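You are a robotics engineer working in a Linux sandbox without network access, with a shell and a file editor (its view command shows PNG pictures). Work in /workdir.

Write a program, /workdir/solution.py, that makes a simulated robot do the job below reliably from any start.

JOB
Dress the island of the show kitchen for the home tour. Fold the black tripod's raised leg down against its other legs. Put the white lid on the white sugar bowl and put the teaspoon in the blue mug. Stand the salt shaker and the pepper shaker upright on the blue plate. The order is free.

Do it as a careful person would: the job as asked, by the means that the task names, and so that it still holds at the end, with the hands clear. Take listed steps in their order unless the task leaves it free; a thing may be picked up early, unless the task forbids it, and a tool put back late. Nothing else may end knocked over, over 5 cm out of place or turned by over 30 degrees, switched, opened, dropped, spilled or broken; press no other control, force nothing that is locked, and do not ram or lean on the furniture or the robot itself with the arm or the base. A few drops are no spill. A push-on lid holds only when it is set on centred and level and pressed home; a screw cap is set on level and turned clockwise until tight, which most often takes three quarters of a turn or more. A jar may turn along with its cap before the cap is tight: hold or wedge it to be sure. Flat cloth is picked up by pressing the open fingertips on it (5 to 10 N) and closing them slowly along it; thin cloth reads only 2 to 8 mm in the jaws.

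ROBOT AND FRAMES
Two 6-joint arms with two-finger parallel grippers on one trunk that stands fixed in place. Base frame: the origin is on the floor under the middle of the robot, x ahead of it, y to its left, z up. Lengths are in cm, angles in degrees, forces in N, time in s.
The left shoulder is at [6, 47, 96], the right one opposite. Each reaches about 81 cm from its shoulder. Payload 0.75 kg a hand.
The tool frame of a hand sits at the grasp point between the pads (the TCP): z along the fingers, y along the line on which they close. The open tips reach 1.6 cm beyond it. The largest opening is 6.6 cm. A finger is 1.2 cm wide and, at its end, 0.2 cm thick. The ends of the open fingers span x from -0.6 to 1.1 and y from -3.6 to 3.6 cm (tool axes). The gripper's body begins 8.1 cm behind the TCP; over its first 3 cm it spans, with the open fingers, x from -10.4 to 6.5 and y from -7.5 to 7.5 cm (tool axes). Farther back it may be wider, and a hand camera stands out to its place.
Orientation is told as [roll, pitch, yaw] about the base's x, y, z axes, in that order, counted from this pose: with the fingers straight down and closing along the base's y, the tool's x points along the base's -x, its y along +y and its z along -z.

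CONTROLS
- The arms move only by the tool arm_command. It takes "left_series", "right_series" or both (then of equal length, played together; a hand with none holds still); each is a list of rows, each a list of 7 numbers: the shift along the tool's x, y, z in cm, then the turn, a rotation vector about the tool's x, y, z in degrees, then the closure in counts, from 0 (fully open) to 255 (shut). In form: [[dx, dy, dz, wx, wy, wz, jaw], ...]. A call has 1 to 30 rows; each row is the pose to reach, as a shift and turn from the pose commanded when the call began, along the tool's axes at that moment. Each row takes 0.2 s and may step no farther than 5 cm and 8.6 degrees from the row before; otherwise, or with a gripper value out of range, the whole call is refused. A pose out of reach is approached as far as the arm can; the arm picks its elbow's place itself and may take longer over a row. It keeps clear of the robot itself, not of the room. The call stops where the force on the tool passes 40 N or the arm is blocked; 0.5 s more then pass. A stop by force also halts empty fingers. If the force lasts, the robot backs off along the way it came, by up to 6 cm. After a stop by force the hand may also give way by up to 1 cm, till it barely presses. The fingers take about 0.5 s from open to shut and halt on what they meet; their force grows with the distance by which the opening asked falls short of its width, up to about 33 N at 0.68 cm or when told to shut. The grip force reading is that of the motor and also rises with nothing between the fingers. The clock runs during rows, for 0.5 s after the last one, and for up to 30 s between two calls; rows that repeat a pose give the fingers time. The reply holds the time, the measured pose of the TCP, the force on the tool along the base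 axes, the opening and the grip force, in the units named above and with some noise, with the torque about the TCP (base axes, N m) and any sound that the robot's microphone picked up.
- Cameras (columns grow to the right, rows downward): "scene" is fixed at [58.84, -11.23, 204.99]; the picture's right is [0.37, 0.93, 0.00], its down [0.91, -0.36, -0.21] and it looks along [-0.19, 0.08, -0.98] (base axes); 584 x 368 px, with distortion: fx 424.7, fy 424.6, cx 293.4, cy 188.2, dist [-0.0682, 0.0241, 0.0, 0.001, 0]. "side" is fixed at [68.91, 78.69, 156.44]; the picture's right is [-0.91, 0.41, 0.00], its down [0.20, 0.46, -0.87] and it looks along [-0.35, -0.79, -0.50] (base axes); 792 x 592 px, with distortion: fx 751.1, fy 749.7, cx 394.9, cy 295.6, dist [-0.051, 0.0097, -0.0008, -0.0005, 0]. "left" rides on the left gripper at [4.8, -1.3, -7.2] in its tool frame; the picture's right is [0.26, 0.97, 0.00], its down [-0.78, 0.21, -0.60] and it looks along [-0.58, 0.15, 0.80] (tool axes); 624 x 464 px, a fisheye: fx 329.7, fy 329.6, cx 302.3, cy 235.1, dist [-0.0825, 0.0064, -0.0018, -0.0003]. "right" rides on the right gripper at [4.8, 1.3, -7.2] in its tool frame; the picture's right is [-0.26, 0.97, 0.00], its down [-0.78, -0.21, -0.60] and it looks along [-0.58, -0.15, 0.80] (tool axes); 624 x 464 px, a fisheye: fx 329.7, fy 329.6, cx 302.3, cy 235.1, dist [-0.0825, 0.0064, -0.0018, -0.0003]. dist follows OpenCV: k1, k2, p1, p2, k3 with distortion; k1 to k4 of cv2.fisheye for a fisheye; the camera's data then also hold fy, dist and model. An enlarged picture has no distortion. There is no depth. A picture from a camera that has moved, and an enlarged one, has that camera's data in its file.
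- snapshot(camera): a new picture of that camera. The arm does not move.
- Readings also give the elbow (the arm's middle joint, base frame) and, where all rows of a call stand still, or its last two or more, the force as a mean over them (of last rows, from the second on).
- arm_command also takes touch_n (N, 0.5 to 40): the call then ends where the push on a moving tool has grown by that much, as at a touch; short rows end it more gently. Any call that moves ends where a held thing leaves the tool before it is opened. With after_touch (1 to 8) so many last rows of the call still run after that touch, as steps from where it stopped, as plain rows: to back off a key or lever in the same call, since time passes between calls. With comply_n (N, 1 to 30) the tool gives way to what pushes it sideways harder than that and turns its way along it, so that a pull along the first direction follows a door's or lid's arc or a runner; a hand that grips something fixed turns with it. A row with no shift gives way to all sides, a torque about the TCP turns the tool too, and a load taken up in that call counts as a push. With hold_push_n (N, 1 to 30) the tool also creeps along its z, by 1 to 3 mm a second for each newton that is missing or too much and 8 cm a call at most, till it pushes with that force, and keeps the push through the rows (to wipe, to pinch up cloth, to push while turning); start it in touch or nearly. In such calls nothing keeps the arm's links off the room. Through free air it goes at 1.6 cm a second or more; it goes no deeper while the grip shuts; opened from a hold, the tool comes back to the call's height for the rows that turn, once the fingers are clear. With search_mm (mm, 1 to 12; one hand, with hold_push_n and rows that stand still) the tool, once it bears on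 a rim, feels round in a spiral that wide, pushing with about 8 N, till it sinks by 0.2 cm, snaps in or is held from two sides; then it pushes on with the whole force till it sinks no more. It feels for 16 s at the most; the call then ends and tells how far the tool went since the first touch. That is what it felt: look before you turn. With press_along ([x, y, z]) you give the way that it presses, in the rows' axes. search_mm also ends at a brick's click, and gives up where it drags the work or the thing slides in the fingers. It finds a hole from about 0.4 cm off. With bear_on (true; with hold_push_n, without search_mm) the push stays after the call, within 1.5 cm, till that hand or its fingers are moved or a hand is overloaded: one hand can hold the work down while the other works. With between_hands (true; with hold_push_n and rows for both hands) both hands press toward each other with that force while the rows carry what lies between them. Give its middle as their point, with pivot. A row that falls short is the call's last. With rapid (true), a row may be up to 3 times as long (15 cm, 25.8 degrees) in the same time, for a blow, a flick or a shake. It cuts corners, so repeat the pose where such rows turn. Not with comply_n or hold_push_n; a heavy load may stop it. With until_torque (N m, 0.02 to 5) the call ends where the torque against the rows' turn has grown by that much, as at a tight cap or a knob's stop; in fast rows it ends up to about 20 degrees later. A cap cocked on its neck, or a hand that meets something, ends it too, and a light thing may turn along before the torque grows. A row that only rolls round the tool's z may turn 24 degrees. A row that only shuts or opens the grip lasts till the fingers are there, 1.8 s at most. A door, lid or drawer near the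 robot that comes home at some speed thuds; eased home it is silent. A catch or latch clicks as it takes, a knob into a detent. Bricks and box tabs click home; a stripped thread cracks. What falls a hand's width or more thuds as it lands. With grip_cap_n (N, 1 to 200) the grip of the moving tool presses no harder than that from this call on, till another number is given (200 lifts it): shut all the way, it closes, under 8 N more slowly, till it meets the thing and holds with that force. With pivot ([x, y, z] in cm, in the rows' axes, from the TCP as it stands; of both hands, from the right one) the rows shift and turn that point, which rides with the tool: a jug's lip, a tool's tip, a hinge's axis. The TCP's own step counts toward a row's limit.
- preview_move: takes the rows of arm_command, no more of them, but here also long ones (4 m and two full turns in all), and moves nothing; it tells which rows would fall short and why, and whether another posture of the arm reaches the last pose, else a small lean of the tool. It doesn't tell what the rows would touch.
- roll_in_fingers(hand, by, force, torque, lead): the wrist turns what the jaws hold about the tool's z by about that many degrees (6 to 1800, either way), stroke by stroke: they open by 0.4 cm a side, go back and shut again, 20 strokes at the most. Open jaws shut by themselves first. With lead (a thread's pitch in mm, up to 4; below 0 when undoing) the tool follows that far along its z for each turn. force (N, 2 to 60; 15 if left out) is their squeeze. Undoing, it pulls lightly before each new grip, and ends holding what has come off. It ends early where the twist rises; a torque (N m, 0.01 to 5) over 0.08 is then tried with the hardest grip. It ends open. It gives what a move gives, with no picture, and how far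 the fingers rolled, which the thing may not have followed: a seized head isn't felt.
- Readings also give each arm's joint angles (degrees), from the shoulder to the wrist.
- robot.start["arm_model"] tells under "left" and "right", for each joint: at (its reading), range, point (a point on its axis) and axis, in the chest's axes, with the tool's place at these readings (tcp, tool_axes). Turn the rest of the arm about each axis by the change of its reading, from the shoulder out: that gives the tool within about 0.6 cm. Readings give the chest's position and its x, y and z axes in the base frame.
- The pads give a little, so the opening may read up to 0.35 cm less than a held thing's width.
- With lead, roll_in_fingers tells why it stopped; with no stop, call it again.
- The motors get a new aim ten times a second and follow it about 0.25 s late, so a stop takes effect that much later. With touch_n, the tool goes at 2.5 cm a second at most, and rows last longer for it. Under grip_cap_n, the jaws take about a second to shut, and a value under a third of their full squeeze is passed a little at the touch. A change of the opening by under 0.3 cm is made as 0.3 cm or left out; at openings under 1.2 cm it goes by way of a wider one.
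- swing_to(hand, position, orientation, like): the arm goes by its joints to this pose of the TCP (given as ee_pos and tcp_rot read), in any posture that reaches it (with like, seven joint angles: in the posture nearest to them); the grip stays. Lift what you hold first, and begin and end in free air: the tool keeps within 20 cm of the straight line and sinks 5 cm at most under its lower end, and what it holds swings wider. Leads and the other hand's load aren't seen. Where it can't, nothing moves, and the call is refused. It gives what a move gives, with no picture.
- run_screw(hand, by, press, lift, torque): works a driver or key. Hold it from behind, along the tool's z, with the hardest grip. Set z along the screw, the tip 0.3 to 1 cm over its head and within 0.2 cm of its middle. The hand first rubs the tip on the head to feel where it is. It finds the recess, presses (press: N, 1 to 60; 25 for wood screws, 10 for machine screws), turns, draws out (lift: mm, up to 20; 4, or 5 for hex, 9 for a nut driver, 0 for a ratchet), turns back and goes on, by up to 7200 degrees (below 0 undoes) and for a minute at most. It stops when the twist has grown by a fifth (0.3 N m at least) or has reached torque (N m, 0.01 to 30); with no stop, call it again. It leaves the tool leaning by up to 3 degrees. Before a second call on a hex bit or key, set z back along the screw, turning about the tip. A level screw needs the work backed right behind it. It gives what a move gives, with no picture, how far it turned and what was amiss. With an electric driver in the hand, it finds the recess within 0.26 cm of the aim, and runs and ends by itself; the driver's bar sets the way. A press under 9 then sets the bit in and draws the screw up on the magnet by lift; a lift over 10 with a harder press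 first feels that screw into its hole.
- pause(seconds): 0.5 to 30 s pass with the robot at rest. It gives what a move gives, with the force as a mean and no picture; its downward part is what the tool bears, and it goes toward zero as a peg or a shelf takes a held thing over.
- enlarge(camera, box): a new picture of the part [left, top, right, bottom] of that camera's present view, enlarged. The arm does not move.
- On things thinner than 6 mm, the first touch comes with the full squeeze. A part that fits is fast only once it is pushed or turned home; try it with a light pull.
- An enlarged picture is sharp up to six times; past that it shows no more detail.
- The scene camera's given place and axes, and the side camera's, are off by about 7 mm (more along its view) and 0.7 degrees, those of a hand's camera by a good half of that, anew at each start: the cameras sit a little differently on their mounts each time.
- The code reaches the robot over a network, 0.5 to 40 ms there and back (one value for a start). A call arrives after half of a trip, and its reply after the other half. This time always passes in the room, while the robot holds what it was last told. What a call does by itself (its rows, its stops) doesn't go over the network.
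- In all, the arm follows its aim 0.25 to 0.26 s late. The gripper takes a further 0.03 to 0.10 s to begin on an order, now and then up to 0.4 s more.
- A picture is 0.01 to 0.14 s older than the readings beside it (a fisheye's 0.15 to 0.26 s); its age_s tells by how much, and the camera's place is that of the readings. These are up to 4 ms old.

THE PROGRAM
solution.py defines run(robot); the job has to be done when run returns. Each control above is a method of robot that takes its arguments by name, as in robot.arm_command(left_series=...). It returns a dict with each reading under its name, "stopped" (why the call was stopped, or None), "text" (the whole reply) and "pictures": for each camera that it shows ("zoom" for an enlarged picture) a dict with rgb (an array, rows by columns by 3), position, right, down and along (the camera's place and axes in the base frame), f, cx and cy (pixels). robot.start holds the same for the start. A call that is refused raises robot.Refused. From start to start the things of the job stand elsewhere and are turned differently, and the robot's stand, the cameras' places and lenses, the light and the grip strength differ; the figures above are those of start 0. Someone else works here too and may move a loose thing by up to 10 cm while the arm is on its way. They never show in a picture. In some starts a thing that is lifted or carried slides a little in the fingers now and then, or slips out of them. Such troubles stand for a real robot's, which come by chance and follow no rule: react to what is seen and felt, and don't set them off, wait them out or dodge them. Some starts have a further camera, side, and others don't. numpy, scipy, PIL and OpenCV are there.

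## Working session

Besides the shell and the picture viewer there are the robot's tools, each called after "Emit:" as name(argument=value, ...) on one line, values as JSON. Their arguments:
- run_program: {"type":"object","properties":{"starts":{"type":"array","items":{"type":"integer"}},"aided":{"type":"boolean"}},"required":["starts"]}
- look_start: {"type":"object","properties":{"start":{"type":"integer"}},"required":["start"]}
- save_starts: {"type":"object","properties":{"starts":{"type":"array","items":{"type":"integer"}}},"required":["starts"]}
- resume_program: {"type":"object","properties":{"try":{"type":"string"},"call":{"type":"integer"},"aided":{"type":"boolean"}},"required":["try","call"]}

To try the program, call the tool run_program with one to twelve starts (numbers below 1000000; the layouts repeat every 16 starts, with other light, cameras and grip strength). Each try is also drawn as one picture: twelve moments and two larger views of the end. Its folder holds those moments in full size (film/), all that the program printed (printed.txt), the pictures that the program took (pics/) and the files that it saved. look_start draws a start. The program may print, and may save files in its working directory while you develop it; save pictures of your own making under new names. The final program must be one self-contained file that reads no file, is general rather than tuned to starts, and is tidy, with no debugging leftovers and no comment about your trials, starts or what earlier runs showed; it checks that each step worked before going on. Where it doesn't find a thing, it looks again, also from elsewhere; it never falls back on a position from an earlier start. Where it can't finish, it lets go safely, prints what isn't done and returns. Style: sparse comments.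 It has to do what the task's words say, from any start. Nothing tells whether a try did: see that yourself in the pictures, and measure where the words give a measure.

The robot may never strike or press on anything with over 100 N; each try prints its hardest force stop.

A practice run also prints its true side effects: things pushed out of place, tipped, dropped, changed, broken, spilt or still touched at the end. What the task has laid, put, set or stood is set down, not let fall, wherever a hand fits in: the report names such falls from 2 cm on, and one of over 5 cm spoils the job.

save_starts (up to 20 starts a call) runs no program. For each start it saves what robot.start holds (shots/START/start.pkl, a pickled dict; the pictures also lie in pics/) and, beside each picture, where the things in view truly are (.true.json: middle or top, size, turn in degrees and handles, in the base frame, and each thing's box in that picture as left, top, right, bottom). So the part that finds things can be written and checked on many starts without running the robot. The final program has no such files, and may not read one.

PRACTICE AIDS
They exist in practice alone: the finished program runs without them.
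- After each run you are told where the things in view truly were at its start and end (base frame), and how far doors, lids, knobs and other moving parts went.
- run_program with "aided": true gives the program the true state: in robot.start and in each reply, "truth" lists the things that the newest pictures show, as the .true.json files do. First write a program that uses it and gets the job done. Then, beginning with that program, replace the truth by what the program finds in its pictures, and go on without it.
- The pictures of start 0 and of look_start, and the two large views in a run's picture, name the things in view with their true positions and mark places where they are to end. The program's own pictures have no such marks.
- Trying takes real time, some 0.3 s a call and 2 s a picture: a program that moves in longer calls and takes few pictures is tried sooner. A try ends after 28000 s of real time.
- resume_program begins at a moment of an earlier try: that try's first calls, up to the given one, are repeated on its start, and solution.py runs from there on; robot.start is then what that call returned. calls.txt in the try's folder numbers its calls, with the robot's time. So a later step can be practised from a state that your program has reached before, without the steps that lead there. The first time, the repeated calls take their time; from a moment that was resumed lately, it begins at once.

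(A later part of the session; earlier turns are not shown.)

Emit:
run_program(starts=[54,55,56,57,58,59,60,61,62,63,64,65])

```text
start 54: the program ran to its end; ended at 730 s after 321 calls; force stops 0; side effects: none; picture: runs/020_start54/film.png
truly, at the start (base frame, cm): third tripod leg middle [33.1, -2.3, 102.1], turned to 45.0 degrees (shut 0.0, open 52.0); sugar bowl lid middle [35.1, -11.0, 93.3], turned -137.0 degrees; sugar bowl middle [64.6, -14.1, 94.7], turned -94.0 degrees; teaspoon middle [36.7, -26.8, 92.2], turned -58.0 degrees; mug blue top [47.7, -38.8, 92.2], turned -95.0 degrees; pepper shaker middle [32.4, 17.9, 95.9], turned -85.0 degrees; side plate top [54.3, 33.0, 92.1], turned -8.0 degrees; salt shaker middle [31.7, 26.2, 95.9], turned -53.0 degrees; second tripod leg middle [30.8, -2.8, 92.8], turned to 2.2 degrees (shut 0.0, open 52.0); first tripod leg middle [30.4, 1.5, 93.0], turned to 7.7 degrees (shut 0.0, open 52.0); phone tripod middle [49.1, 1.0, 94.8], turned 97.0 degrees; side plate middle [54.3, 33.0, 92.5], turned -8.0 degrees; tripod extension middle [54.0, 1.5, 95.1], slid to 0.0 (shut 0.0, open 15.0); mug middle [47.5, -40.6, 96.2], turned -95.0 degrees
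truly, at the end (base frame, cm): third tripod leg middle [30.5, -1.5, 95.3], turned to -0.0 degrees (shut 0.0, open 52.0); sugar bowl lid middle [64.7, -14.0, 99.1], turned 175.0 degrees; sugar bowl middle [64.6, -14.1, 94.7], turned -94.0 degrees; teaspoon middle [50.0, -38.2, 98.7], turned -167.0 degrees; mug blue top [47.7, -38.8, 92.2], turned -95.0 degrees; pepper shaker middle [54.3, 36.1, 96.5], turned -70.0 degrees; side plate top [54.3, 33.0, 92.1], turned -8.0 degrees; salt shaker middle [53.0, 30.5, 96.5], turned -58.0 degrees; price card middle [57.5, -66.0, 96.2], turned -93.0 degrees; mug middle [47.5, -40.6, 96.2], turned -95.0 degrees; dial middle [57.5, -50.0, 96.3], turned to 0.0 degrees (shut 0.0, open 355.0); kitchen timer middle [57.5, -50.0, 93.2], turned -90.0 degrees
truly, parts that move: third tripod leg turns from 0 (shut) to 52 (open) degrees: 45 at the start, -0 to 45 on the way, -0 at the end; second tripod leg turns from 0 (shut) to 52 (open) degrees: 2.2 at the start, 1.2 to 2.2 on the way, 1.2 at the end; first tripod leg turns from 0 (shut) to 52 (open) degrees: 7.7 at the start, 7.3 to 7.7 on the way, 7.3 at the end; tripod extension slides from 0 (shut) to 150 (open) mm: 0 at the start, 0 to 0.1 on the way, 0 at the end; dial turns from 0 (shut) to 355 (open) degrees: 0 at the start, 0 to 0 on the way, 0 at the end; tripod thumb screw turns from 0 (shut) to 120 (open) degrees: 0 at the start, 0 to 0 on the way, 0 at the end; phone clamp jaw slides from 0 (shut) to 28 (open) mm: -0 at the start, -0 to -0 on the way, -0 at the end; tripod head turns from 0 (shut) to 85 (open) degrees: 85 at the start, 85 to 85 on the way, 85 at the end
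Trying to put the lid on the bowl: the lid is not where it was
The island is dressed.

start 55: the program ran to its end; ended at 901 s after 360 calls; force stops 0; side effects: none; picture: runs/020_start55/film.png
truly, at the start (base frame, cm): third tripod leg middle [38.1, 2.7, 102.1], turned to 45.0 degrees (shut 0.0, open 52.0); sugar bowl lid middle [55.7, -9.6, 93.3], turned -1.0 degrees; sugar bowl middle [70.5, -9.9, 94.7], turned 163.0 degrees; teaspoon middle [37.9, -6.1, 92.2], turned -117.0 degrees; pepper shaker middle [43.9, 23.8, 95.9], turned 72.0 degrees; side plate top [62.4, 30.2, 92.1], turned 8.0 degrees; salt shaker middle [36.2, 24.9, 95.9], turned -59.0 degrees; first tripod leg middle [35.4, 6.5, 93.0], turned to 7.7 degrees (shut 0.0, open 52.0); second tripod leg middle [35.8, 2.2, 92.8], turned to 2.2 degrees (shut 0.0, open 52.0); mug middle [50.5, -27.2, 96.2], turned -116.0 degrees; phone tripod middle [54.1, 6.0, 94.8], turned 97.0 degrees; dial middle [62.5, -45.0, 96.3], turned to 0.0 degrees (shut 0.0, open 355.0); kitchen timer middle [62.5, -45.0, 93.2], turned -90.0 degrees; tripod extension middle [59.0, 6.5, 95.1], slid to 0.0 (shut 0.0, open 15.0); price card middle [62.5, -61.0, 96.2], turned -93.0 degrees; side plate middle [62.4, 30.2, 92.5], turned 8.0 degrees
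truly, at the end (base frame, cm): third tripod leg middle [35.5, 3.5, 95.3], turned to -0.0 degrees (shut 0.0, open 52.0); sugar bowl lid middle [70.4, -10.0, 99.1], turned 28.0 degrees; sugar bowl middle [70.5, -9.9, 94.7], turned 163.0 degrees; teaspoon middle [51.6, -23.9, 98.4], turned -87.0 degrees; pepper shaker middle [63.8, 32.7, 96.5], turned 117.0 degrees; side plate top [62.4, 30.2, 92.1], turned 8.0 degrees; salt shaker middle [60.1, 28.8, 96.5], turned -59.0 degrees; price card middle [62.5, -61.0, 96.2], turned -93.0 degrees
truly, parts that move: third tripod leg turns from 0 (shut) to 52 (open) degrees: 45 at the start, -0 to 45 on the way, -0 at the end; first tripod leg turns from 0 (shut) to 52 (open) degrees: 7.7 at the start, 7.5 to 7.7 on the way, 7.5 at the end; second tripod leg turns from 0 (shut) to 52 (open) degrees: 2.2 at the start, 1.2 to 2.2 on the way, 1.2 at the end; dial turns from 0 (shut) to 355 (open) degrees: 0 at the start, 0 to 0 on the way, 0 at the end; tripod extension slides from 0 (shut) to 150 (open) mm: 0 at the start, 0 to 0.1 on the way, 0.1 at the end; tripod thumb screw turns from 0 (shut) to 120 (open) degrees: 0 at the start, 0 to 0 on the way, 0 at the end; phone clamp jaw slides from 0 (shut) to 28 (open) mm: -0 at the start, -0 to -0 on the way, -0 at the end; tripod head turns from 0 (shut) to 85 (open) degrees: 85 at the start, 85 to 85 on the way, 85 at the end
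Trying to put the teaspoon in the mug: the right arm stopped: stopped in row 25 (right hand): the held thing left the tool; the commanded pose is now the measured one
The island is dressed.

start 56: the program ran to its end; ended at 813 s after 357 calls; force stops 0; side effects: none; picture: runs/020_start56/film.png
truly, at the start (base frame, cm): third tripod leg middle [38.1, -7.3, 102.1], turned to 45.0 degrees (shut 0.0, open 52.0); sugar bowl lid middle [44.0, -18.0, 93.3], turned -90.0 degrees; sugar bowl middle [68.4, -19.2, 94.7], turned 34.0 degrees; teaspoon middle [38.4, -36.0, 92.2], turned -112.0 degrees; mug blue top [51.0, -33.8, 92.2], turned -121.0 degrees; pepper shaker middle [44.4, 13.5, 95.9], turned -33.0 degrees; side plate top [62.5, 22.4, 92.1], turned -60.0 degrees; salt shaker middle [42.3, 33.7, 95.9], turned 169.0 degrees; second tripod leg middle [35.8, -7.8, 92.8], turned to 2.2 degrees (shut 0.0, open 52.0); first tripod leg middle [35.4, -3.5, 93.0], turned to 7.7 degrees (shut 0.0, open 52.0); phone tripod middle [54.1, -4.0, 94.8], turned 97.0 degrees; mug middle [50.1, -35.4, 96.2], turned -121.0 degrees; tripod extension middle [59.0, -3.5, 95.1], slid to 0.0 (shut 0.0, open 15.0)
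truly, at the end (base frame, cm): third tripod leg middle [35.5, -6.6, 95.3], turned to -0.0 degrees (shut 0.0, open 52.0); sugar bowl lid middle [68.5, -19.3, 99.1], turned -124.0 degrees; sugar bowl middle [68.4, -19.2, 94.7], turned 34.0 degrees; teaspoon middle [53.1, -32.6, 98.7], turned -150.0 degrees; mug blue top [51.0, -33.8, 92.2], turned -121.0 degrees; pepper shaker middle [64.1, 24.9, 96.5], turned -48.0 degrees; side plate top [62.5, 22.4, 92.1], turned -60.0 degrees; salt shaker middle [60.0, 21.2, 96.5], turned 139.0 degrees
truly, parts that move: third tripod leg turns from 0 (shut) to 52 (open) degrees: 45 at the start, -0 to 45 on the way, -0 at the end; second tripod leg turns from 0 (shut) to 52 (open) degrees: 2.2 at the start, 1.3 to 2.2 on the way, 1.3 at the end; first tripod leg turns from 0 (shut) to 52 (open) degrees: 7.7 at the start, 7.6 to 7.7 on the way, 7.6 at the end; tripod extension slides from 0 (shut) to 150 (open) mm: 0 at the start, 0 to 0 on the way, 0 at the end; tripod thumb screw turns from 0 (shut) to 120 (open) degrees: 0 at the start, 0 to 0 on the way, 0 at the end; phone clamp jaw slides from 0 (shut) to 28 (open) mm: -0 at the start, -0 to -0 on the way, -0 at the end; tripod head turns from 0 (shut) to 85 (open) degrees: 85 at the start, 85 to 85 on the way, 85 at the end; dial turns from 0 (shut) to 355 (open) degrees: 0 at the start, 0 to 0 on the way, 0 at the end
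Trying to put the lid on the bowl: the lid is not where it was
The island is dressed.

start 57: the program ran to its end; ended at 664 s after 294 calls; force stops 0; side effects: none; picture: runs/020_start57/film.png
truly, at the start (base frame, cm): third tripod leg middle [38.1, -7.3, 102.1], turned to 45.0 degrees (shut 0.0, open 52.0); sugar bowl lid middle [44.8, -15.6, 93.3], turned -124.0 degrees; sugar bowl middle [70.4, -16.9, 94.7], turned -168.0 degrees; teaspoon middle [38.1, -33.6, 92.2], turned 30.0 degrees; mug blue top [52.2, -29.3, 92.2], turned -81.0 degrees; pepper shaker middle [40.7, 18.6, 95.9], turned -20.0 degrees; side plate top [57.8, 28.4, 92.1], turned 103.0 degrees; salt shaker middle [41.7, 32.0, 95.9], turned -134.0 degrees; mug middle [52.5, -31.1, 96.2], turned -81.0 degrees; dial middle [62.5, -55.0, 96.3], turned to 0.0 degrees (shut 0.0, open 355.0); kitchen timer middle [62.5, -55.0, 93.2], turned -90.0 degrees; side plate middle [57.8, 28.4, 92.5], turned 103.0 degrees; price card middle [62.5, -71.0, 96.2], turned -93.0 degrees
truly, at the end (base frame, cm): third tripod leg middle [35.5, -6.6, 95.3], turned to -0.0 degrees (shut 0.0, open 52.0); sugar bowl lid middle [70.5, -16.8, 99.1], turned -124.0 degrees; sugar bowl middle [70.4, -16.9, 94.7], turned -168.0 degrees; teaspoon middle [50.2, -27.5, 98.8], turned -45.0 degrees; mug blue top [52.2, -29.3, 92.2], turned -81.0 degrees; pepper shaker middle [56.4, 31.0, 96.5], turned -5.0 degrees; side plate top [57.8, 28.4, 92.1], turned 103.0 degrees; salt shaker middle [56.4, 25.7, 96.5], turned -104.0 degrees
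truly, parts that move: third tripod leg turns from 0 (shut) to 52 (open) degrees: 45 at the start, -0 to 45 on the way, -0 at the end; dial turns from 0 (shut) to 355 (open) degrees: 0 at the start, 0 to 0 on the way, 0 at the end; first tripod leg turns from 0 (shut) to 52 (open) degrees: 7.7 at the start, 7.6 to 7.7 on the way, 7.7 at the end; tripod extension slides from 0 (shut) to 150 (open) mm: 0 at the start, 0 to 0.1 on the way, 0.1 at the end; tripod thumb screw turns from 0 (shut) to 120 (open) degrees: 0 at the start, 0 to 0 on the way, 0 at the end; second tripod leg turns from 0 (shut) to 52 (open) degrees: 2.2 at the start, 1.2 to 2.2 on the way, 1.2 at the end; phone clamp jaw slides from 0 (shut) to 28 (open) mm: -0 at the start, -0 to -0 on the way, -0 at the end; tripod head turns from 0 (shut) to 85 (open) degrees: 85 at the start, 85 to 85 on the way, 85 at the end
The island is dressed.

start 58: the program ran to its end; ended at 748 s after 330 calls; force stops 0; side effects: none; picture: runs/020_start58/film.png
truly, at the start (base frame, cm): third tripod leg middle [38.1, -7.3, 102.1], turned to 45.0 degrees (shut 0.0, open 52.0); sugar bowl lid middle [57.1, -16.1, 93.3], turned 13.0 degrees; sugar bowl middle [69.0, -19.6, 94.7], turned 167.0 degrees; teaspoon middle [41.9, -29.9, 92.2], turned 125.0 degrees; mug blue top [53.0, -31.0, 92.2], turned -90.0 degrees; pepper shaker middle [43.6, 12.1, 95.9], turned -8.0 degrees; side plate top [62.3, 28.8, 92.1], turned 161.0 degrees; salt shaker middle [41.6, 21.2, 95.9], turned 165.0 degrees; second tripod leg middle [35.8, -7.8, 92.8], turned to 2.2 degrees (shut 0.0, open 52.0); first tripod leg middle [35.4, -3.5, 93.0], turned to 7.7 degrees (shut 0.0, open 52.0); phone tripod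 middle [54.1, -4.0, 94.8], turned 97.0 degrees; mug middle [53.0, -32.8, 96.2], turned -90.0 degrees; tripod extension middle [59.0, -3.5, 95.1], slid to 0.0 (shut 0.0, open 15.0)
truly, at the end (base frame, cm): third tripod leg middle [35.5, -6.5, 95.2], turned to -0.0 degrees (shut 0.0, open 52.0); sugar bowl lid middle [69.1, -19.7, 99.1], turned 29.0 degrees; sugar bowl middle [69.0, -19.6, 94.7], turned 167.0 degrees; teaspoon middle [51.3, -29.0, 98.9], turned -45.0 degrees; mug blue top [53.0, -31.0, 92.2], turned -90.0 degrees; pepper shaker middle [60.8, 31.2, 96.5], turned 41.0 degrees; side plate top [62.3, 28.8, 92.1], turned 161.0 degrees; salt shaker middle [62.2, 25.9, 96.5], turned 179.0 degrees
truly, parts that move: third tripod leg turns from 0 (shut) to 52 (open) degrees: 45 at the start, -0 to 45 on the way, -0 at the end; second tripod leg turns from 0 (shut) to 52 (open) degrees: 2.2 at the start, 1.1 to 2.2 on the way, 1.1 at the end; first tripod leg turns from 0 (shut) to 52 (open) degrees: 7.7 at the start, 7.3 to 7.7 on the way, 7.3 at the end; tripod extension slides from 0 (shut) to 150 (open) mm: 0 at the start, 0 to 0.1 on the way, 0 at the end; tripod thumb screw turns from 0 (shut) to 120 (open) degrees: 0 at the start, 0 to 0 on the way, 0 at the end; phone clamp jaw slides from 0 (shut) to 28 (open) mm: -0 at the start, -0 to -0 on the way, -0 at the end; tripod head turns from 0 (shut) to 85 (open) degrees: 85 at the start, 85 to 85 on the way, 85 at the end; dial turns from 0 (shut) to 355 (open) degrees: 0 at the start, 0 to 0 on the way, 0 at the end
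The island is dressed.

start 59: the program ran to its end; ended at 1207 s after 316 calls; force stops 0; side effects: pepper shaker tipped; picture: runs/020_start59/film.png
truly, at the start (base frame, cm): third tripod leg middle [38.1, 2.7, 102.1], turned to 45.0 degrees (shut 0.0, open 52.0); sugar bowl lid middle [37.3, -7.4, 93.3], turned 18.0 degrees; sugar bowl middle [63.1, -11.1, 94.7], turned -91.0 degrees; teaspoon middle [44.1, -15.4, 92.2], turned -2.0 degrees; pepper shaker middle [40.5, 28.1, 95.9], turned 58.0 degrees; side plate top [60.4, 20.9, 92.1], turned 178.0 degrees; salt shaker middle [40.4, 36.7, 95.9], turned -152.0 degrees; first tripod leg middle [35.4, 6.5, 93.0], turned to 7.7 degrees (shut 0.0, open 52.0); second tripod leg middle [35.8, 2.2, 92.8], turned to 2.2 degrees (shut 0.0, open 52.0); mug middle [51.5, -30.8, 96.2], turned -97.0 degrees; dial middle [62.5, -45.0, 96.3], turned to 0.0 degrees (shut 0.0, open 355.0); phone tripod middle [54.1, 6.0, 94.8], turned 97.0 degrees; kitchen timer middle [62.5, -45.0, 93.2], turned -90.0 degrees; price card middle [62.5, -61.0, 96.2], turned -93.0 degrees; tripod extension middle [59.0, 6.5, 95.1], slid to 0.0 (shut 0.0, open 15.0)
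truly, at the end (base frame, cm): third tripod leg middle [35.5, 3.3, 95.2], turned to -0.0 degrees (shut 0.0, open 52.0); sugar bowl lid middle [62.9, -11.1, 99.1], turned 18.0 degrees; sugar bowl middle [63.1, -11.1, 94.7], turned -91.0 degrees; teaspoon middle [53.3, -27.2, 98.7], turned -136.0 degrees; mug blue top [51.7, -29.0, 92.2], turned -97.0 degrees; pepper shaker middle [37.7, 15.8, 93.4], turned 39.0 degrees; side plate top [60.4, 20.9, 92.1], turned 178.0 degrees; salt shaker middle [62.0, 23.5, 96.5], turned -137.0 degrees
truly, parts that move: third tripod leg turns from 0 (shut) to 52 (open) degrees: 45 at the start, -0 to 45 on the way, -0 at the end; first tripod leg turns from 0 (shut) to 52 (open) degrees: 7.7 at the start, 7.6 to 8.4 on the way, 7.8 at the end; second tripod leg turns from 0 (shut) to 52 (open) degrees: 2.2 at the start, 0.2 to 2.2 on the way, 0.2 at the end; dial turns from 0 (shut) to 355 (open) degrees: 0 at the start, 0 to 0 on the way, 0 at the end; tripod extension slides from 0 (shut) to 150 (open) mm: 0 at the start, 0 to 0.1 on the way, 0.1 at the end; tripod thumb screw turns from 0 (shut) to 120 (open) degrees: 0 at the start, 0 to 0 on the way, 0 at the end; phone clamp jaw slides from 0 (shut) to 28 (open) mm: -0 at the start, -0 to -0 on the way, -0 at the end; tripod head turns from 0 (shut) to 85 (open) degrees: 85 at the start, 85 to 85 on the way, 85 at the end
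Trying to stand the second shaker on the plate: the left arm stopped: stopped in row 15 (left hand): the held thing left the tool; the commanded pose is now the measured one
Not done: stand the second shaker on the plate

start 60: the program ran to its end; ended at 693 s after 281 calls; force stops 0; side effects: none; picture: runs/020_start60/film.png
truly, at the start (base frame, cm): third tripod leg middle [33.1, 17.7, 102.1], turned to 45.0 degrees (shut 0.0, open 52.0); sugar bowl lid middle [36.4, 8.8, 93.3], turned -47.0 degrees; sugar bowl middle [66.3, 8.1, 94.7], turned -58.0 degrees; teaspoon middle [32.8, -12.3, 92.2], turned 69.0 degrees; mug blue top [45.0, -8.7, 92.2], turned -102.0 degrees; pepper shaker middle [31.1, 35.1, 95.9], turned 104.0 degrees; side plate top [53.6, 49.5, 92.1], turned -48.0 degrees; salt shaker middle [34.3, 46.4, 95.9], turned -102.0 degrees; first tripod leg middle [30.4, 21.5, 93.0], turned to 7.7 degrees (shut 0.0, open 52.0); second tripod leg middle [30.8, 17.2, 92.8], turned to 2.2 degrees (shut 0.0, open 52.0); price card middle [57.5, -46.0, 96.2], turned -93.0 degrees; phone tripod middle [49.1, 21.0, 94.8], turned 97.0 degrees; dial middle [57.5, -30.0, 96.3], turned to 0.0 degrees (shut 0.0, open 355.0); tripod extension middle [54.0, 21.5, 95.1], slid to 0.0 (shut 0.0, open 15.0); kitchen timer middle [57.5, -30.0, 93.2], turned -90.0 degrees; side plate middle [53.6, 49.5, 92.5], turned -48.0 degrees
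truly, at the end (base frame, cm): third tripod leg middle [30.5, 18.4, 95.2], turned to -0.0 degrees (shut 0.0, open 52.0); sugar bowl lid middle [66.3, 8.1, 99.1], turned -92.0 degrees; sugar bowl middle [66.3, 8.1, 94.7], turned -58.0 degrees; teaspoon middle [42.5, -8.1, 98.8], turned -15.0 degrees; mug blue top [45.0, -8.7, 92.2], turned -102.0 degrees; pepper shaker middle [52.0, 52.0, 96.5], turned 149.0 degrees; side plate top [53.6, 49.5, 92.1], turned -48.0 degrees; salt shaker middle [53.6, 46.6, 96.5], turned -102.0 degrees; mobile phone middle [38.0, -88.0, 91.9], turned -90.0 degrees; side plate middle [53.6, 49.5, 92.5], turned -48.0 degrees; price card middle [57.5, -46.0, 96.2], turned -93.0 degrees
truly, parts that move: third tripod leg turns from 0 (shut) to 52 (open) degrees: 45 at the start, -0 to 45 on the way, -0 at the end; first tripod leg turns from 0 (shut) to 52 (open) degrees: 7.7 at the start, 7.6 to 7.8 on the way, 7.8 at the end; second tripod leg turns from 0 (shut) to 52 (open) degrees: 2.2 at the start, 1 to 2.2 on the way, 1 at the end; dial turns from 0 (shut) to 355 (open) degrees: 0 at the start, 0 to 0 on the way, 0 at the end; tripod extension slides from 0 (shut) to 150 (open) mm: 0 at the start, 0 to 0 on the way, 0 at the end; toaster browning dial turns from 0 (shut) to 250 (open) degrees: 100 at the start, 100 to 100 on the way, 100 at the end; tripod thumb screw turns from 0 (shut) to 120 (open) degrees: 0 at the start, 0 to 0 on the way, 0 at the end; phone clamp jaw slides from 0 (shut) to 28 (open) mm: -0 at the start, -0 to -0 on the way, -0 at the end
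The island is dressed.

start 61: the program ran to its end; ended at 1603 s after 347 calls; force stops 1, the hardest at 40 N; side effects: teaspoon is still touched; picture: runs/020_start61/film.png
truly, at the start (base frame, cm): third tripod leg middle [33.1, -12.3, 102.1], turned to 45.0 degrees (shut 0.0, open 52.0); sugar bowl lid middle [41.5, -20.6, 93.3], turned -116.0 degrees; sugar bowl middle [54.2, -22.0, 94.7], turned -162.0 degrees; teaspoon middle [34.2, -33.1, 92.2], turned 27.0 degrees; pepper shaker middle [34.8, 4.8, 95.9], turned 39.0 degrees; side plate top [57.0, 6.9, 92.1], turned -11.0 degrees; salt shaker middle [51.3, 24.4, 95.9], turned 122.0 degrees; second tripod leg middle [30.8, -12.8, 92.8], turned to 2.2 degrees (shut 0.0, open 52.0); first tripod leg middle [30.4, -8.5, 93.0], turned to 7.7 degrees (shut 0.0, open 52.0); phone tripod middle [49.1, -9.0, 94.8], turned 97.0 degrees; tripod extension middle [54.0, -8.5, 95.1], slid to 0.0 (shut 0.0, open 15.0); mug middle [45.7, -48.7, 96.2], turned -62.0 degrees
truly, at the end (base frame, cm): third tripod leg middle [30.5, -11.6, 95.3], turned to -0.0 degrees (shut 0.0, open 52.0); sugar bowl lid middle [54.2, -22.0, 99.1], turned -131.0 degrees; sugar bowl middle [54.2, -22.0, 94.7], turned -162.0 degrees; teaspoon middle [24.1, -65.6, 115.0], turned -45.0 degrees; mug blue top [44.9, -47.1, 92.2], turned -62.0 degrees; pepper shaker middle [57.3, 4.1, 96.5], turned 39.0 degrees; side plate top [57.0, 6.9, 92.1], turned -11.0 degrees; salt shaker middle [57.1, 9.8, 96.5], turned 152.0 degrees; mug middle [45.7, -48.7, 96.2], turned -62.0 degrees; dial middle [57.5, -60.0, 96.3], turned to 0.0 degrees (shut 0.0, open 355.0); price card middle [57.5, -76.0, 96.2], turned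 -93.0 degrees; kitchen timer middle [57.5, -60.0, 93.2], turned -90.0 degrees
truly, parts that move: third tripod leg turns from 0 (shut) to 52 (open) degrees: 45 at the start, -0 to 45 on the way, -0 at the end; second tripod leg turns from 0 (shut) to 52 (open) degrees: 2.2 at the start, 1.2 to 2.2 on the way, 1.2 at the end; first tripod leg turns from 0 (shut) to 52 (open) degrees: 7.7 at the start, 7.5 to 7.7 on the way, 7.5 at the end; tripod extension slides from 0 (shut) to 150 (open) mm: 0 at the start, 0 to 0 on the way, 0 at the end; dial turns from 0 (shut) to 355 (open) degrees: 0 at the start, 0 to 0 on the way, 0 at the end; tripod thumb screw turns from 0 (shut) to 120 (open) degrees: 0 at the start, 0 to 0 on the way, 0 at the end; phone clamp jaw slides from 0 (shut) to 28 (open) mm: -0 at the start, -0 to -0 on the way, -0 at the end; tripod head turns from 0 (shut) to 85 (open) degrees: 85 at the start, 85 to 85 on the way, 85 at the end
Trying to put the teaspoon in the mug: the right arm stopped: stopped in row 1 (right hand): the force on the tool passed its limit at 40 N (the readings are from after the stop); the commanded pose is now the measured one
Not done: put the teaspoon in the mug

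start 62: the program ran to its end; ended at 671 s after 291 calls; force stops 0; side effects: none; picture: runs/020_start62/film.png
truly, at the start (base frame, cm): third tripod leg middle [33.1, -2.3, 102.1], turned to 45.0 degrees (shut 0.0, open 52.0); sugar bowl lid middle [42.8, -11.6, 93.3], turned 46.0 degrees; sugar bowl middle [57.5, -13.0, 94.7], turned -68.0 degrees; teaspoon middle [31.7, -34.7, 92.2], turned 112.0 degrees; mug blue top [45.4, -27.7, 92.2], turned -74.0 degrees; pepper shaker middle [32.4, 19.6, 95.9], turned -154.0 degrees; side plate top [56.3, 29.7, 92.1], turned -15.0 degrees; salt shaker middle [33.5, 40.6, 95.9], turned -51.0 degrees; mug middle [45.9, -29.4, 96.2], turned -74.0 degrees; dial middle [57.5, -50.0, 96.3], turned to 0.0 degrees (shut 0.0, open 355.0); kitchen timer middle [57.5, -50.0, 93.2], turned -90.0 degrees; price card middle [57.5, -66.0, 96.2], turned -93.0 degrees; side plate middle [56.3, 29.7, 92.5], turned -15.0 degrees; slice of bread middle [63.3, -33.5, 92.8]; toaster cancel button middle [67.5, -50.0, 95.3], slid to -0.0 (shut 0.0, open 0.2); side plate middle [63.4, -33.5, 92.5], turned -90.0 degrees
truly, at the end (base frame, cm): third tripod leg middle [30.5, -1.5, 95.2], turned to -0.0 degrees (shut 0.0, open 52.0); sugar bowl lid middle [57.6, -13.0, 99.1], turned 31.0 degrees; sugar bowl middle [57.5, -13.0, 94.7], turned -69.0 degrees; teaspoon middle [48.0, -27.1, 98.9], turned -166.0 degrees; mug blue top [45.4, -27.7, 92.2], turned -74.0 degrees; pepper shaker middle [54.7, 27.1, 96.5], turned -109.0 degrees; side plate top [56.3, 29.7, 92.1], turned -15.0 degrees; salt shaker middle [56.3, 32.6, 96.5], turned -63.0 degrees; price card middle [57.5, -66.0, 96.2], turned -93.0 degrees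; dial middle [57.5, -50.0, 96.3], turned to 0.0 degrees (shut 0.0, open 355.0)
truly, parts that move: third tripod leg turns from 0 (shut) to 52 (open) degrees: 45 at the start, -0 to 45 on the way, -0 at the end; dial turns from 0 (shut) to 355 (open) degrees: 0 at the start, 0 to 0 on the way, 0 at the end; toaster cancel button slides from 0 (shut) to 2 (open) mm: -0 at the start, -0 to -0 on the way, -0 at the end; toaster browning dial turns from 0 (shut) to 250 (open) degrees: 100 at the start, 100 to 100 on the way, 100 at the end; tripod extension slides from 0 (shut) to 150 (open) mm: 0 at the start, 0 to 0 on the way, 0 at the end; tripod thumb screw turns from 0 (shut) to 120 (open) degrees: 0 at the start, 0 to 0 on the way, 0 at the end; first tripod leg turns from 0 (shut) to 52 (open) degrees: 7.7 at the start, 7.2 to 7.7 on the way, 7.3 at the end; phone clamp jaw slides from 0 (shut) to 28 (open) mm: -0 at the start, -0 to -0 on the way, -0 at the end
The island is dressed.

start 63: the program ran to its end; ended at 688 s after 316 calls; force stops 0; side effects: none; picture: runs/020_start63/film.png
truly, at the start (base frame, cm): third tripod leg middle [33.1, -2.3, 102.1], turned to 45.0 degrees (shut 0.0, open 52.0); sugar bowl lid middle [43.5, -11.2, 93.3], turned -44.0 degrees; sugar bowl middle [61.5, -12.2, 94.7], turned -109.0 degrees; teaspoon middle [42.2, -21.3, 92.2], turned 8.0 degrees; pepper shaker middle [36.8, 23.2, 95.9], turned -55.0 degrees; side plate top [55.0, 29.7, 92.1], turned -25.0 degrees; salt shaker middle [32.1, 30.7, 95.9], turned -41.0 degrees; mug middle [43.2, -33.0, 96.2], turned 88.0 degrees; dial middle [57.5, -50.0, 96.3], turned to 0.0 degrees (shut 0.0, open 355.0); kitchen timer middle [57.5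, -50.0, 93.2], turned -90.0 degrees; side plate middle [55.0, 29.7, 92.5], turned -25.0 degrees; price card middle [57.5, -66.0, 96.2], turned -93.0 degrees; slice of bread middle [63.3, -33.5, 92.8]; toaster cancel button middle [67.5, -50.0, 95.3], slid to -0.0 (shut 0.0, open 0.2); side plate middle [63.4, -33.5, 92.5], turned -90.0 degrees; toaster browning dial middle [67.2, -56.0, 95.3], turned to 100.0 degrees (shut 0.0, open 250.0)
truly, at the end (base frame, cm): third tripod leg middle [30.5, -1.7, 95.2], turned to -0.0 degrees (shut 0.0, open 52.0); sugar bowl lid middle [61.5, -12.2, 99.1], turned -89.0 degrees; sugar bowl middle [61.5, -12.2, 94.7], turned -109.0 degrees; teaspoon middle [44.9, -33.2, 98.7], turned -140.0 degrees; mug blue top [43.2, -34.8, 92.2], turned 89.0 degrees; pepper shaker middle [56.6, 32.1, 96.5], turned -55.0 degrees; side plate top [55.0, 29.7, 92.1], turned -25.0 degrees; salt shaker middle [52.7, 28.3, 96.5], turned -41.0 degrees; price card middle [57.5, -66.0, 96.2], turned -93.0 degrees; mug middle [43.2, -33.0, 96.2], turned 89.0 degrees; dial middle [57.5, -50.0, 96.3], turned to 0.0 degrees (shut 0.0, open 355.0)
truly, parts that move: third tripod leg turns from 0 (shut) to 52 (open) degrees: 45 at the start, -0 to 45 on the way, -0 at the end; dial turns from 0 (shut) to 355 (open) degrees: 0 at the start, 0 to 0 on the way, 0 at the end; toaster cancel button slides from 0 (shut) to 2 (open) mm: -0 at the start, -0 to -0 on the way, -0 at the end; toaster browning dial turns from 0 (shut) to 250 (open) degrees: 100 at the start, 100 to 100 on the way, 100 at the end; tripod extension slides from 0 (shut) to 150 (open) mm: 0 at the start, 0 to 0.1 on the way, 0 at the end; tripod thumb screw turns from 0 (shut) to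 120 (open) degrees: 0 at the start, 0 to 0 on the way, 0 at the end; first tripod leg turns from 0 (shut) to 52 (open) degrees: 7.7 at the start, 7.4 to 7.7 on the way, 7.7 at the end; phone clamp jaw slides from 0 (shut) to 28 (open) mm: -0 at the start, -0 to -0 on the way, -0 at the end
The island is dressed.

start 64: the program ran to its end; ended at 850 s after 346 calls; force stops 0; side effects: none; picture: runs/020_start64/film.png
truly, at the start (base frame, cm): third tripod leg middle [38.1, -17.3, 102.1], turned to 45.0 degrees (shut 0.0, open 52.0); sugar bowl lid middle [36.6, -29.8, 93.3], turned 167.0 degrees; sugar bowl middle [54.8, -27.6, 94.7], turned 173.0 degrees; teaspoon middle [42.0, -42.8, 92.2], turned -65.0 degrees; mug blue top [53.1, -45.0, 92.2], turned -94.0 degrees; pepper shaker middle [38.8, 6.7, 95.9], turned -53.0 degrees; side plate top [65.4, 3.2, 92.1], turned 18.0 degrees; salt shaker middle [47.6, 23.3, 95.9], turned -103.0 degrees; second tripod leg middle [35.8, -17.8, 92.8], turned to 2.2 degrees (shut 0.0, open 52.0); first tripod leg middle [35.4, -13.5, 93.0], turned to 7.7 degrees (shut 0.0, open 52.0); phone tripod middle [54.1, -14.0, 94.8], turned 97.0 degrees; tripod extension middle [59.0, -13.5, 95.1], slid to 0.0 (shut 0.0, open 15.0); mug middle [53.0, -46.8, 96.2], turned -94.0 degrees
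truly, at the end (base frame, cm): third tripod leg middle [35.5, -16.6, 95.3], turned to -0.0 degrees (shut 0.0, open 52.0); sugar bowl lid middle [54.7, -27.6, 99.1], turned 165.0 degrees; sugar bowl middle [54.8, -27.6, 94.7], turned 173.0 degrees; teaspoon middle [55.4, -44.5, 98.7], turned -169.0 degrees; mug blue top [53.1, -45.0, 92.2], turned -94.0 degrees; pepper shaker middle [66.8, 5.7, 96.5], turned 38.0 degrees; side plate top [65.4, 3.2, 92.1], turned 18.0 degrees; salt shaker middle [63.0, 1.6, 96.5], turned -106.0 degrees; mug middle [53.0, -46.8, 96.2], turned -94.0 degrees
truly, parts that move: third tripod leg turns from 0 (shut) to 52 (open) degrees: 45 at the start, -0 to 45 on the way, -0 at the end; second tripod leg turns from 0 (shut) to 52 (open) degrees: 2.2 at the start, 1.3 to 2.2 on the way, 1.3 at the end; first tripod leg turns from 0 (shut) to 52 (open) degrees: 7.7 at the start, 7.6 to 7.7 on the way, 7.6 at the end; tripod extension slides from 0 (shut) to 150 (open) mm: 0 at the start, 0 to 0 on the way, 0 at the end; dial turns from 0 (shut) to 355 (open) degrees: 0 at the start, 0 to 0 on the way, 0 at the end; tripod thumb screw turns from 0 (shut) to 120 (open) degrees: 0 at the start, 0 to 0 on the way, 0 at the end; phone clamp jaw slides from 0 (shut) to 28 (open) mm: -0 at the start, -0 to -0 on the way, -0 at the end; tripod head turns from 0 (shut) to 85 (open) degrees: 85 at the start, 85 to 85 on the way, 85 at the end
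The island is dressed.

start 65: the program ran to its end; ended at 694 s after 288 calls; force stops 0; side effects: none; picture: runs/020_start65/film.png
truly, at the start (base frame, cm): third tripod leg middle [33.1, -2.3, 102.1], turned to 45.0 degrees (shut 0.0, open 52.0); sugar bowl lid middle [35.0, -10.2, 93.3], turned -102.0 degrees; sugar bowl middle [65.8, -13.4, 94.7], turned -162.0 degrees; teaspoon middle [38.6, -25.4, 92.2], turned -60.0 degrees; pepper shaker middle [31.2, 17.7, 95.9], turned 135.0 degrees; side plate top [62.7, 28.7, 92.1], turned 133.0 degrees; salt shaker middle [42.2, 34.9, 95.9], turned 15.0 degrees; mug middle [42.0, -40.2, 96.2], turned -92.0 degrees; dial middle [57.5, -50.0, 96.3], turned to 0.0 degrees (shut 0.0, open 355.0); kitchen timer middle [57.5, -50.0, 93.2], turned -90.0 degrees; price card middle [57.5, -66.0, 96.2], turned -93.0 degrees; slice of bread middle [63.3, -33.5, 92.8]; toaster cancel button middle [67.5, -50.0, 95.3], slid to -0.0 (shut 0.0, open 0.2); side plate middle [63.4, -33.5, 92.5], turned -90.0 degrees; toaster browning dial middle [67.2, -56.0, 95.3], turned to 100.0 degrees (shut 0.0, open 250.0); side plate middle [62.7, 28.7, 92.5], turned 133.0 degrees
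truly, at the end (base frame, cm): third tripod leg middle [30.5, -1.5, 95.2], turned to -0.0 degrees (shut 0.0, open 52.0); sugar bowl lid middle [65.8, -13.4, 99.1], turned -146.0 degrees; sugar bowl middle [65.8, -13.4, 94.7], turned -162.0 degrees; teaspoon middle [43.9, -37.1, 98.7], turned -150.0 degrees; mug blue top [42.0, -38.4, 92.2], turned -92.0 degrees; pepper shaker middle [62.8, 25.7, 96.5], turned -165.0 degrees; side plate top [62.7, 28.7, 92.1], turned 133.0 degrees; salt shaker middle [60.3, 30.1, 96.5], turned 45.0 degrees; mug middle [42.0, -40.2, 96.2], turned -92.0 degrees; price card middle [57.5, -66.0, 96.2], turned -93.0 degrees; dial middle [57.5, -50.0, 96.3], turned to 0.0 degrees (shut 0.0, open 355.0)
truly, parts that move: third tripod leg turns from 0 (shut) to 52 (open) degrees: 45 at the start, -0 to 45 on the way, -0 at the end; dial turns from 0 (shut) to 355 (open) degrees: 0 at the start, 0 to 0 on the way, 0 at the end; toaster cancel button slides from 0 (shut) to 2 (open) mm: -0 at the start, -0 to -0 on the way, -0 at the end; toaster browning dial turns from 0 (shut) to 250 (open) degrees: 100 at the start, 100 to 100 on the way, 100 at the end; tripod extension slides from 0 (shut) to 150 (open) mm: 0 at the start, 0 to 0.1 on the way, 0 at the end; tripod thumb screw turns from 0 (shut) to 120 (open) degrees: 0 at the start, 0 to 0 on the way, 0 at the end; first tripod leg turns from 0 (shut) to 52 (open) degrees: 7.7 at the start, 7.3 to 7.7 on the way, 7.3 at the end; phone clamp jaw slides from 0 (shut) to 28 (open) mm: -0 at the start, -0 to -0 on the way, -0 at the end
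The island is dressed.
```

```bash
cd /workdir; cut -c1-230 runs/020_start61/log.txt | grep -n "" | sed -n '/PLAN teaspoon/,$p' | head -60; grep FOLDED runs/020_*/log.txt | cut -c1-150
```

```text
67:1137/ 351 PLAN teaspoon mug ('right', np.float64(2.2), 35)
68:1151/ 387    jaw 3.2 -> 3.25 0.1
69:1156/ 393    follow r 24 at [ 28.36 -36.21  97.28] err [-0.05  0.08 -0.08] q [ 26 -41 149   0  39  -5] F [ 0 -2  8] gap 3.25
70:1165/ 393   LIE True [0.7  0.45]
71:1166/ 393   confirm teaspoon #26,27 [0.77 0.63] shift [0.15 0.12] 0.1
72:1168/ 397    follow r 6 at [ 30.43 -35.22  94.49] err [0.03 0.01 0.08] q [ 27 -32 150  -1  29  -4] F [-1 -3 10] gap 3.25
73:1173/ 397   confirm teaspoon #28 [0.72] shift [0.15 0.06] 0.3
74:1175/ 400    follow r 6 at [ 31.15 -34.78  93.4 ] err [-0.11  0.01  0.14] q [ 27 -29 150  -2  25  -2] F [-10  -8  13] gap 3.25
75:1176/ 401    follow r 1 at [ 31.25 -34.79  93.4 ] err [-0.01 -0.    0.14] q [ 27 -29 150  -2  25  -3] F [-19  -7   9] gap 3.22
76:1177/ 402    follow r 1 at [ 31.28 -34.77  93.4 ] err [0.02 0.01 0.14] q [ 27 -29 150  -1  25  -3] F [-18  -9  15] gap 3.25
77:1177/ 403    follow r 1 at [ 31.3  -34.77  93.4 ] err [0.04 0.02 0.14] q [ 27 -29 150  -2  25  -3] F [-13  -9  19] gap 3.25
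78:1184/ 403   confirm teaspoon #29 [0.64] shift [0.11 0.02] 0.1
79:1185/ 406    jaw 1.4 -> 1.5 2.9
80:1186/ 407 TROUBLE in command the right arm stopped: stopped in row 1 (right hand): the force on the tool passed its limit at 40 N (the readings are from after the stop); the commanded pose is now the measured one
81:1188/ 409    follow r 8 at [ 28.82 -36.16  97.23] err [-0.03 -0.12 -0.22] q [ 26 -40 148  -2  38  -4] F [  4   5 -11] gap 0.7
82:1191/ 411    follow r 5 at [ 28.86 -36.11 104.38] err [0.04 0.05 0.08] q [ 27 -43 136  -3  53  -2] F [  3   4 -10] gap 0.7
83:1196/ 416    follow r 22 at [ 23.05 -64.19 117.65] err [ 0.05 -0.19 -0.35] q [-44 -17  85  -3 114  -1] F [ -7   9 -13] gap 0.7
84:1349/ 417 SURVEY #30 {'tripod': [40.56, -9.98], 'opening': 2, 'folded': True, 'lid': None, 'bowl': [54.67, -22.04], 'covered': np.True_, 'mug': [45.19, -47.2], 'filled': False, 'spoon': None, 'plate': [57.64, 6.9], 'shakers': [[35
85:1520/ 417 SURVEY #31 {'tripod': [40.59, -9.99], 'opening': 2, 'folded': True, 'lid': None, 'bowl': [54.67, -22.04], 'covered': np.True_, 'mug': [45.19, -47.2], 'filled': False, 'spoon': None, 'plate': [57.64, 6.9], 'shakers': [[35
86:1544/ 486    follow l 32 at [ 38.37  24.98 127.93] err [ 0.37 -0.02 -0.07] q [ -33   -4   57   -3   95 -151] F [-10   7 -14] gap 6.61
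87:1644/ 486 SURVEY #32 {'tripod': None, 'opening': None, 'folded': False, 'lid': None, 'bowl': None, 'covered': False, 'mug': None, 'filled': False, 'spoon': None, 'plate': [57.6, 6.86], 'shakers': []}
88:1660/ 513    follow l 17 at [ 46.2   45.02 124.01] err [0.2  0.02 0.01] q [  -2   -7   70   -2   84 -151] F [11 -1 10] gap 6.61
89:1831/ 513 SURVEY #33 {'tripod': None, 'opening': None, 'folded': False, 'lid': None, 'bowl': None, 'covered': False, 'mug': None, 'filled': False, 'spoon': None, 'plate': [57.64, 6.83], 'shakers': []}
90:1852/ 544    follow l 13 at [ 53.95  34.84 119.99] err [-0.05 -0.16 -0.01] q [ -13    9   58   -2   81 -151] F [-15   5 -11] gap 6.61
91:2029/ 544 SURVEY #34 {'tripod': None, 'opening': None, 'folded': False, 'lid': None, 'bowl': None, 'covered': False, 'mug': None, 'filled': False, 'spoon': None, 'plate': [57.68, 6.81], 'shakers': []}
92:2058/ 579    follow l 19 at [ 30.19  35.13 122.07] err [0.19 0.13 0.07] q [ -25  -32   95   -3   85 -151] F [ 8 -2  8] gap 6.61
93:2195/ 579 SURVEY #35 {'tripod': None, 'opening': None, 'folded': False, 'lid': None, 'bowl': None, 'covered': False, 'mug': None, 'filled': False, 'spoon': None, 'plate': None, 'shakers': []}
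94:2231/ 613    follow l 17 at [ 29.82  15.11 123.96] err [-0.18  0.11 -0.04] q [ -52   -7   70   -3   85 -151] F [ -6  10 -13] gap 6.61
95:2337/ 613 SURVEY #36 {'tripod': None, 'opening': None, 'folded': False, 'lid': None, 'bowl': None, 'covered': False, 'mug': None, 'filled': False, 'spoon': None, 'plate': None, 'shakers': []}
96:2363/ 642    follow l 13 at [ 38.46   5.25 124.08] err [0.46 0.25 0.08] q [ -51    9   57   -2   67 -151] F [-11  13 -12] gap 6.61
97:2411/ 642 SURVEY #37 {'tripod': [40.55, -10.06], 'opening': 0, 'folded': True, 'lid': None, 'bowl': [54.73, -22.03], 'covered': np.True_, 'mug': None, 'filled': False, 'spoon': None, 'plate': [57.67, 6.93], 'shakers': []}
98:2443/ 676    follow l 18 at [ 55.14  20.03 115.63] err [0.14 0.03 0.63] q [ -28    9   74   -3   48 -151] F [ 1 -2  6] gap 6.61
99:2486/ 676 SURVEY #38 {'tripod': None, 'opening': None, 'folded': False, 'lid': [54.78, -22.29], 'bowl': [54.67, -21.99], 'covered': np.False_, 'mug': None, 'filled': False, 'spoon': None, 'plate': [57.64, 6.88], 'shakers': []}
100:2524/ 714    follow l 34 at [ 22.99  64.   117.94] err [-0.01  0.   -0.06] q [ 46 -18  85  -2 115  -1] F [8 6 7] gap 6.61
101:2533/ 721    follow r 31 at [ 38.46 -24.86 127.35] err [ 0.46  0.14 -0.65] q [ 36  -4  58  -3  93 149] F [-10  -8 -15] gap 0.7
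102:2565/ 721 SURVEY #39 {'tripod': None, 'opening': None, 'folded': False, 'lid': None, 'bowl': [54.63, -21.93], 'covered': np.True_, 'mug': None, 'filled': False, 'spoon': None, 'plate': None, 'shakers': []}
103:2591/ 756    follow r 17 at [ 45.88 -45.05 124.07] err [-0.12 -0.05  0.07] q [  5  -8  70  -4  84 150] F [15  2 14] gap 0.7
104:2621/ 756 SURVEY #40 {'tripod': None, 'opening': None, 'folded': False, 'lid': None, 'bowl': [54.74, -21.93], 'covered': np.True_, 'mug': None, 'filled': False, 'spoon': None, 'plate': None, 'shakers': []}
105:2651/ 788    follow r 13 at [ 54.05 -34.84 119.75] err [ 0.05  0.16 -0.25] q [ 16   9  58  -3  79 149] F [-17  -6 -12] gap 0.7
106:2682/ 788 SURVEY #41 {'tripod': [40.55, -10.17], 'opening': 8, 'folded': True, 'lid': None, 'bowl': [54.67, -22.04], 'covered': np.True_, 'mug': None, 'filled': False, 'spoon': None, 'plate': [57.66, 6.85], 'shakers': []}
107:2714/ 823    follow r 19 at [ 30.12 -34.82 122.03] err [0.12 0.18 0.03] q [ 28 -32  95  -3  84 149] F [ 8  4 11] gap 0.7
108:2743/ 823 SURVEY #42 {'tripod': None, 'opening': None, 'folded': False, 'lid': None, 'bowl': None, 'covered': False, 'mug': None, 'filled': False, 'spoon': None, 'plate': None, 'shakers': []}
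109:2773/ 854    follow r 16 at [ 30.02 -14.99 123.87] err [ 0.02  0.01 -0.13] q [ 55  -7  70  -3  83 149] F [ -6 -10 -11] gap 0.7
110:2795/ 854 SURVEY #43 {'tripod': [40.43, -10.02], 'opening': 49, 'folded': False, 'lid': None, 'bowl': None, 'covered': False, 'mug': None, 'filled': False, 'spoon': None, 'plate': None, 'shakers': []}
111:2820/ 878    follow r 13 at [ 38.1   -5.09 123.84] err [ 0.1  -0.09 -0.16] q [ 54   8  58  -3  65 149] F [-12 -13 -13] gap 0.7
112:2850/ 878 SURVEY #44 {'tripod': None, 'opening': None, 'folded': False, 'lid': None, 'bowl': None, 'covered': False, 'mug': None, 'filled': False, 'spoon': None, 'plate': None, 'shakers': []}
113:2880/ 910    follow r 19 at [ 54.93 -19.82 114.66] err [-0.07  0.18 -0.34] q [ 30  10  74  -3  47 149] F [2 2 8] gap 0.7
114:2899/ 910 SURVEY #45 {'tripod': None, 'opening': None, 'folded': False, 'lid': None, 'bowl': None, 'covered': False, 'mug': None, 'filled': False, 'spoon': None, 'plate': None, 'shakers': []}
115:2928/ 936    follow r 34 at [ 23.12 -63.92 118.09] err [0.12 0.08 0.09] q [-43 -18  85  -3 113   0] F [11 -8 10] gap 0.7
116:2928/ 936 HAND SEARCH False
117:2938/ 936 PLAN shaker plate ('left', np.float64(1.7), 54)
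118:2945/ 945    jaw 6.6 -> 6.61 0.0
119:2956/ 955    follow l 43 at [30.87  5.78 99.25] err [-0.47 -0.24  0.39] q [-75  10 106  61  53 -99] F [ 0 -1  6] gap 6.61
120:2961/ 955   confirm shaker #46,47 [0.72 0.46] shift [ 0.06 -0.06] 0.0
121:2964/ 959    follow l 6 at [34.15  5.43 96.62] err [-0.07  0.22 -0.13] q [ -70   15  105   64   49 -100] F [-6 12  1] gap 6.61
122:2965/ 960    follow l 1 at [34.15  5.16 96.62] err [-0.07 -0.05 -0.12] q [ -70   15  105   64   49 -100] F [-4 12  0] gap 6.61
123:2970/ 960   confirm shaker #48 [0.7] shift [-0.01  0.02] 0.0
124:2973/ 964    follow l 5 at [35.25  5.01 95.81] err [-0.05  0.08 -0.11] q [ -69   17  104   65   48 -100] F [-4 10  2] gap 6.61
125:2975/ 965    follow l 1 at [35.36  4.96 95.94] err [0.06 0.02 0.02] q [ -69   17  104   65   48 -100] F [-4 12  1] gap 6.61
126:2979/ 965   confirm shaker #49 [0.62] shift [-0.07 -0.04] 0.0
runs/020_start54/log.txt: 617/ 238   FOLDED True [-0.07 -0.2  -0.05] #4,5 [0.75, 0.48, 0.42] tripod [39.78 -0.06 91.5 ] 6.13
runs/020_start55/log.txt: 566/ 243   FOLDED True [-0.07 -0.43 -5.39] #4,5 [0.7, 0.62, 0.5] tripod [44.76  4.67 91.5 ] 5.76
runs/020_start56/log.txt: 565/ 241   FOLDED True [ 0.03 -0.53 -7.77] #4,5 [0.72, 0.64, 0.51] tripod [44.93 -4.71 91.5 ] 6.58
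runs/020_start57/log.txt: 602/ 238   FOLDED True [-0.04 -0.51 -9.26] #4,5 [0.74, 0.5, 0.45] tripod [45.03 -5.32 91.5 ] 6.32
runs/020_start58/log.txt: 612/ 234   FOLDED True [-0.05 -0.04 -7.45] #4,5 [0.72, 0.31, 0.19] tripod [45.07 -4.82 91.5 ] 7.79
runs/020_start59/log.txt: 593/ 234   FOLDED True [-0.08 -0.29  4.41] #4,5 [0.71, 0.66, 0.67] tripod [45.07  4.94 91.5 ] 6.50
runs/020_start60/log.txt: 624/ 237   FOLDED True [-0.23 -0.02  3.42] #4,5 [0.84, 0.72, 0.67] tripod [40.19 19.99 91.5 ] 6.69
runs/020_start61/log.txt: 629/ 242   FOLDED True [-0.09 -0.21  2.32] #4,5 [0.75, 0.62, 0.52] tripod [40.48 -9.93 91.5 ] 5.96
runs/020_start62/log.txt: 600/ 240   FOLDED True [ 0.   -0.21 -3.14] #4,5 [0.78, 0.69, 0.58] tripod [40.57  0.11 91.5 ] 6.68
runs/020_start63/log.txt: 601/ 236   FOLDED True [-0.08 -0.3  -9.74] #4,5 [0.78, 0.47, 0.37] tripod [40.2 -0.1 91.5] 6.92
runs/020_start64/log.txt: 573/ 263   FOLDED True [-0.01 -0.28 -2.07] #4,5 [0.74, 0.53, 0.5] tripod [ 45.04 -14.88  91.5 ] 6.24
runs/020_start65/log.txt: 647/ 244   FOLDED True [-0.07 -0.06  7.01] #4,5 [0.73, 0.48, 0.41] tripod [40.52  0.07 91.5 ] 6.76
```

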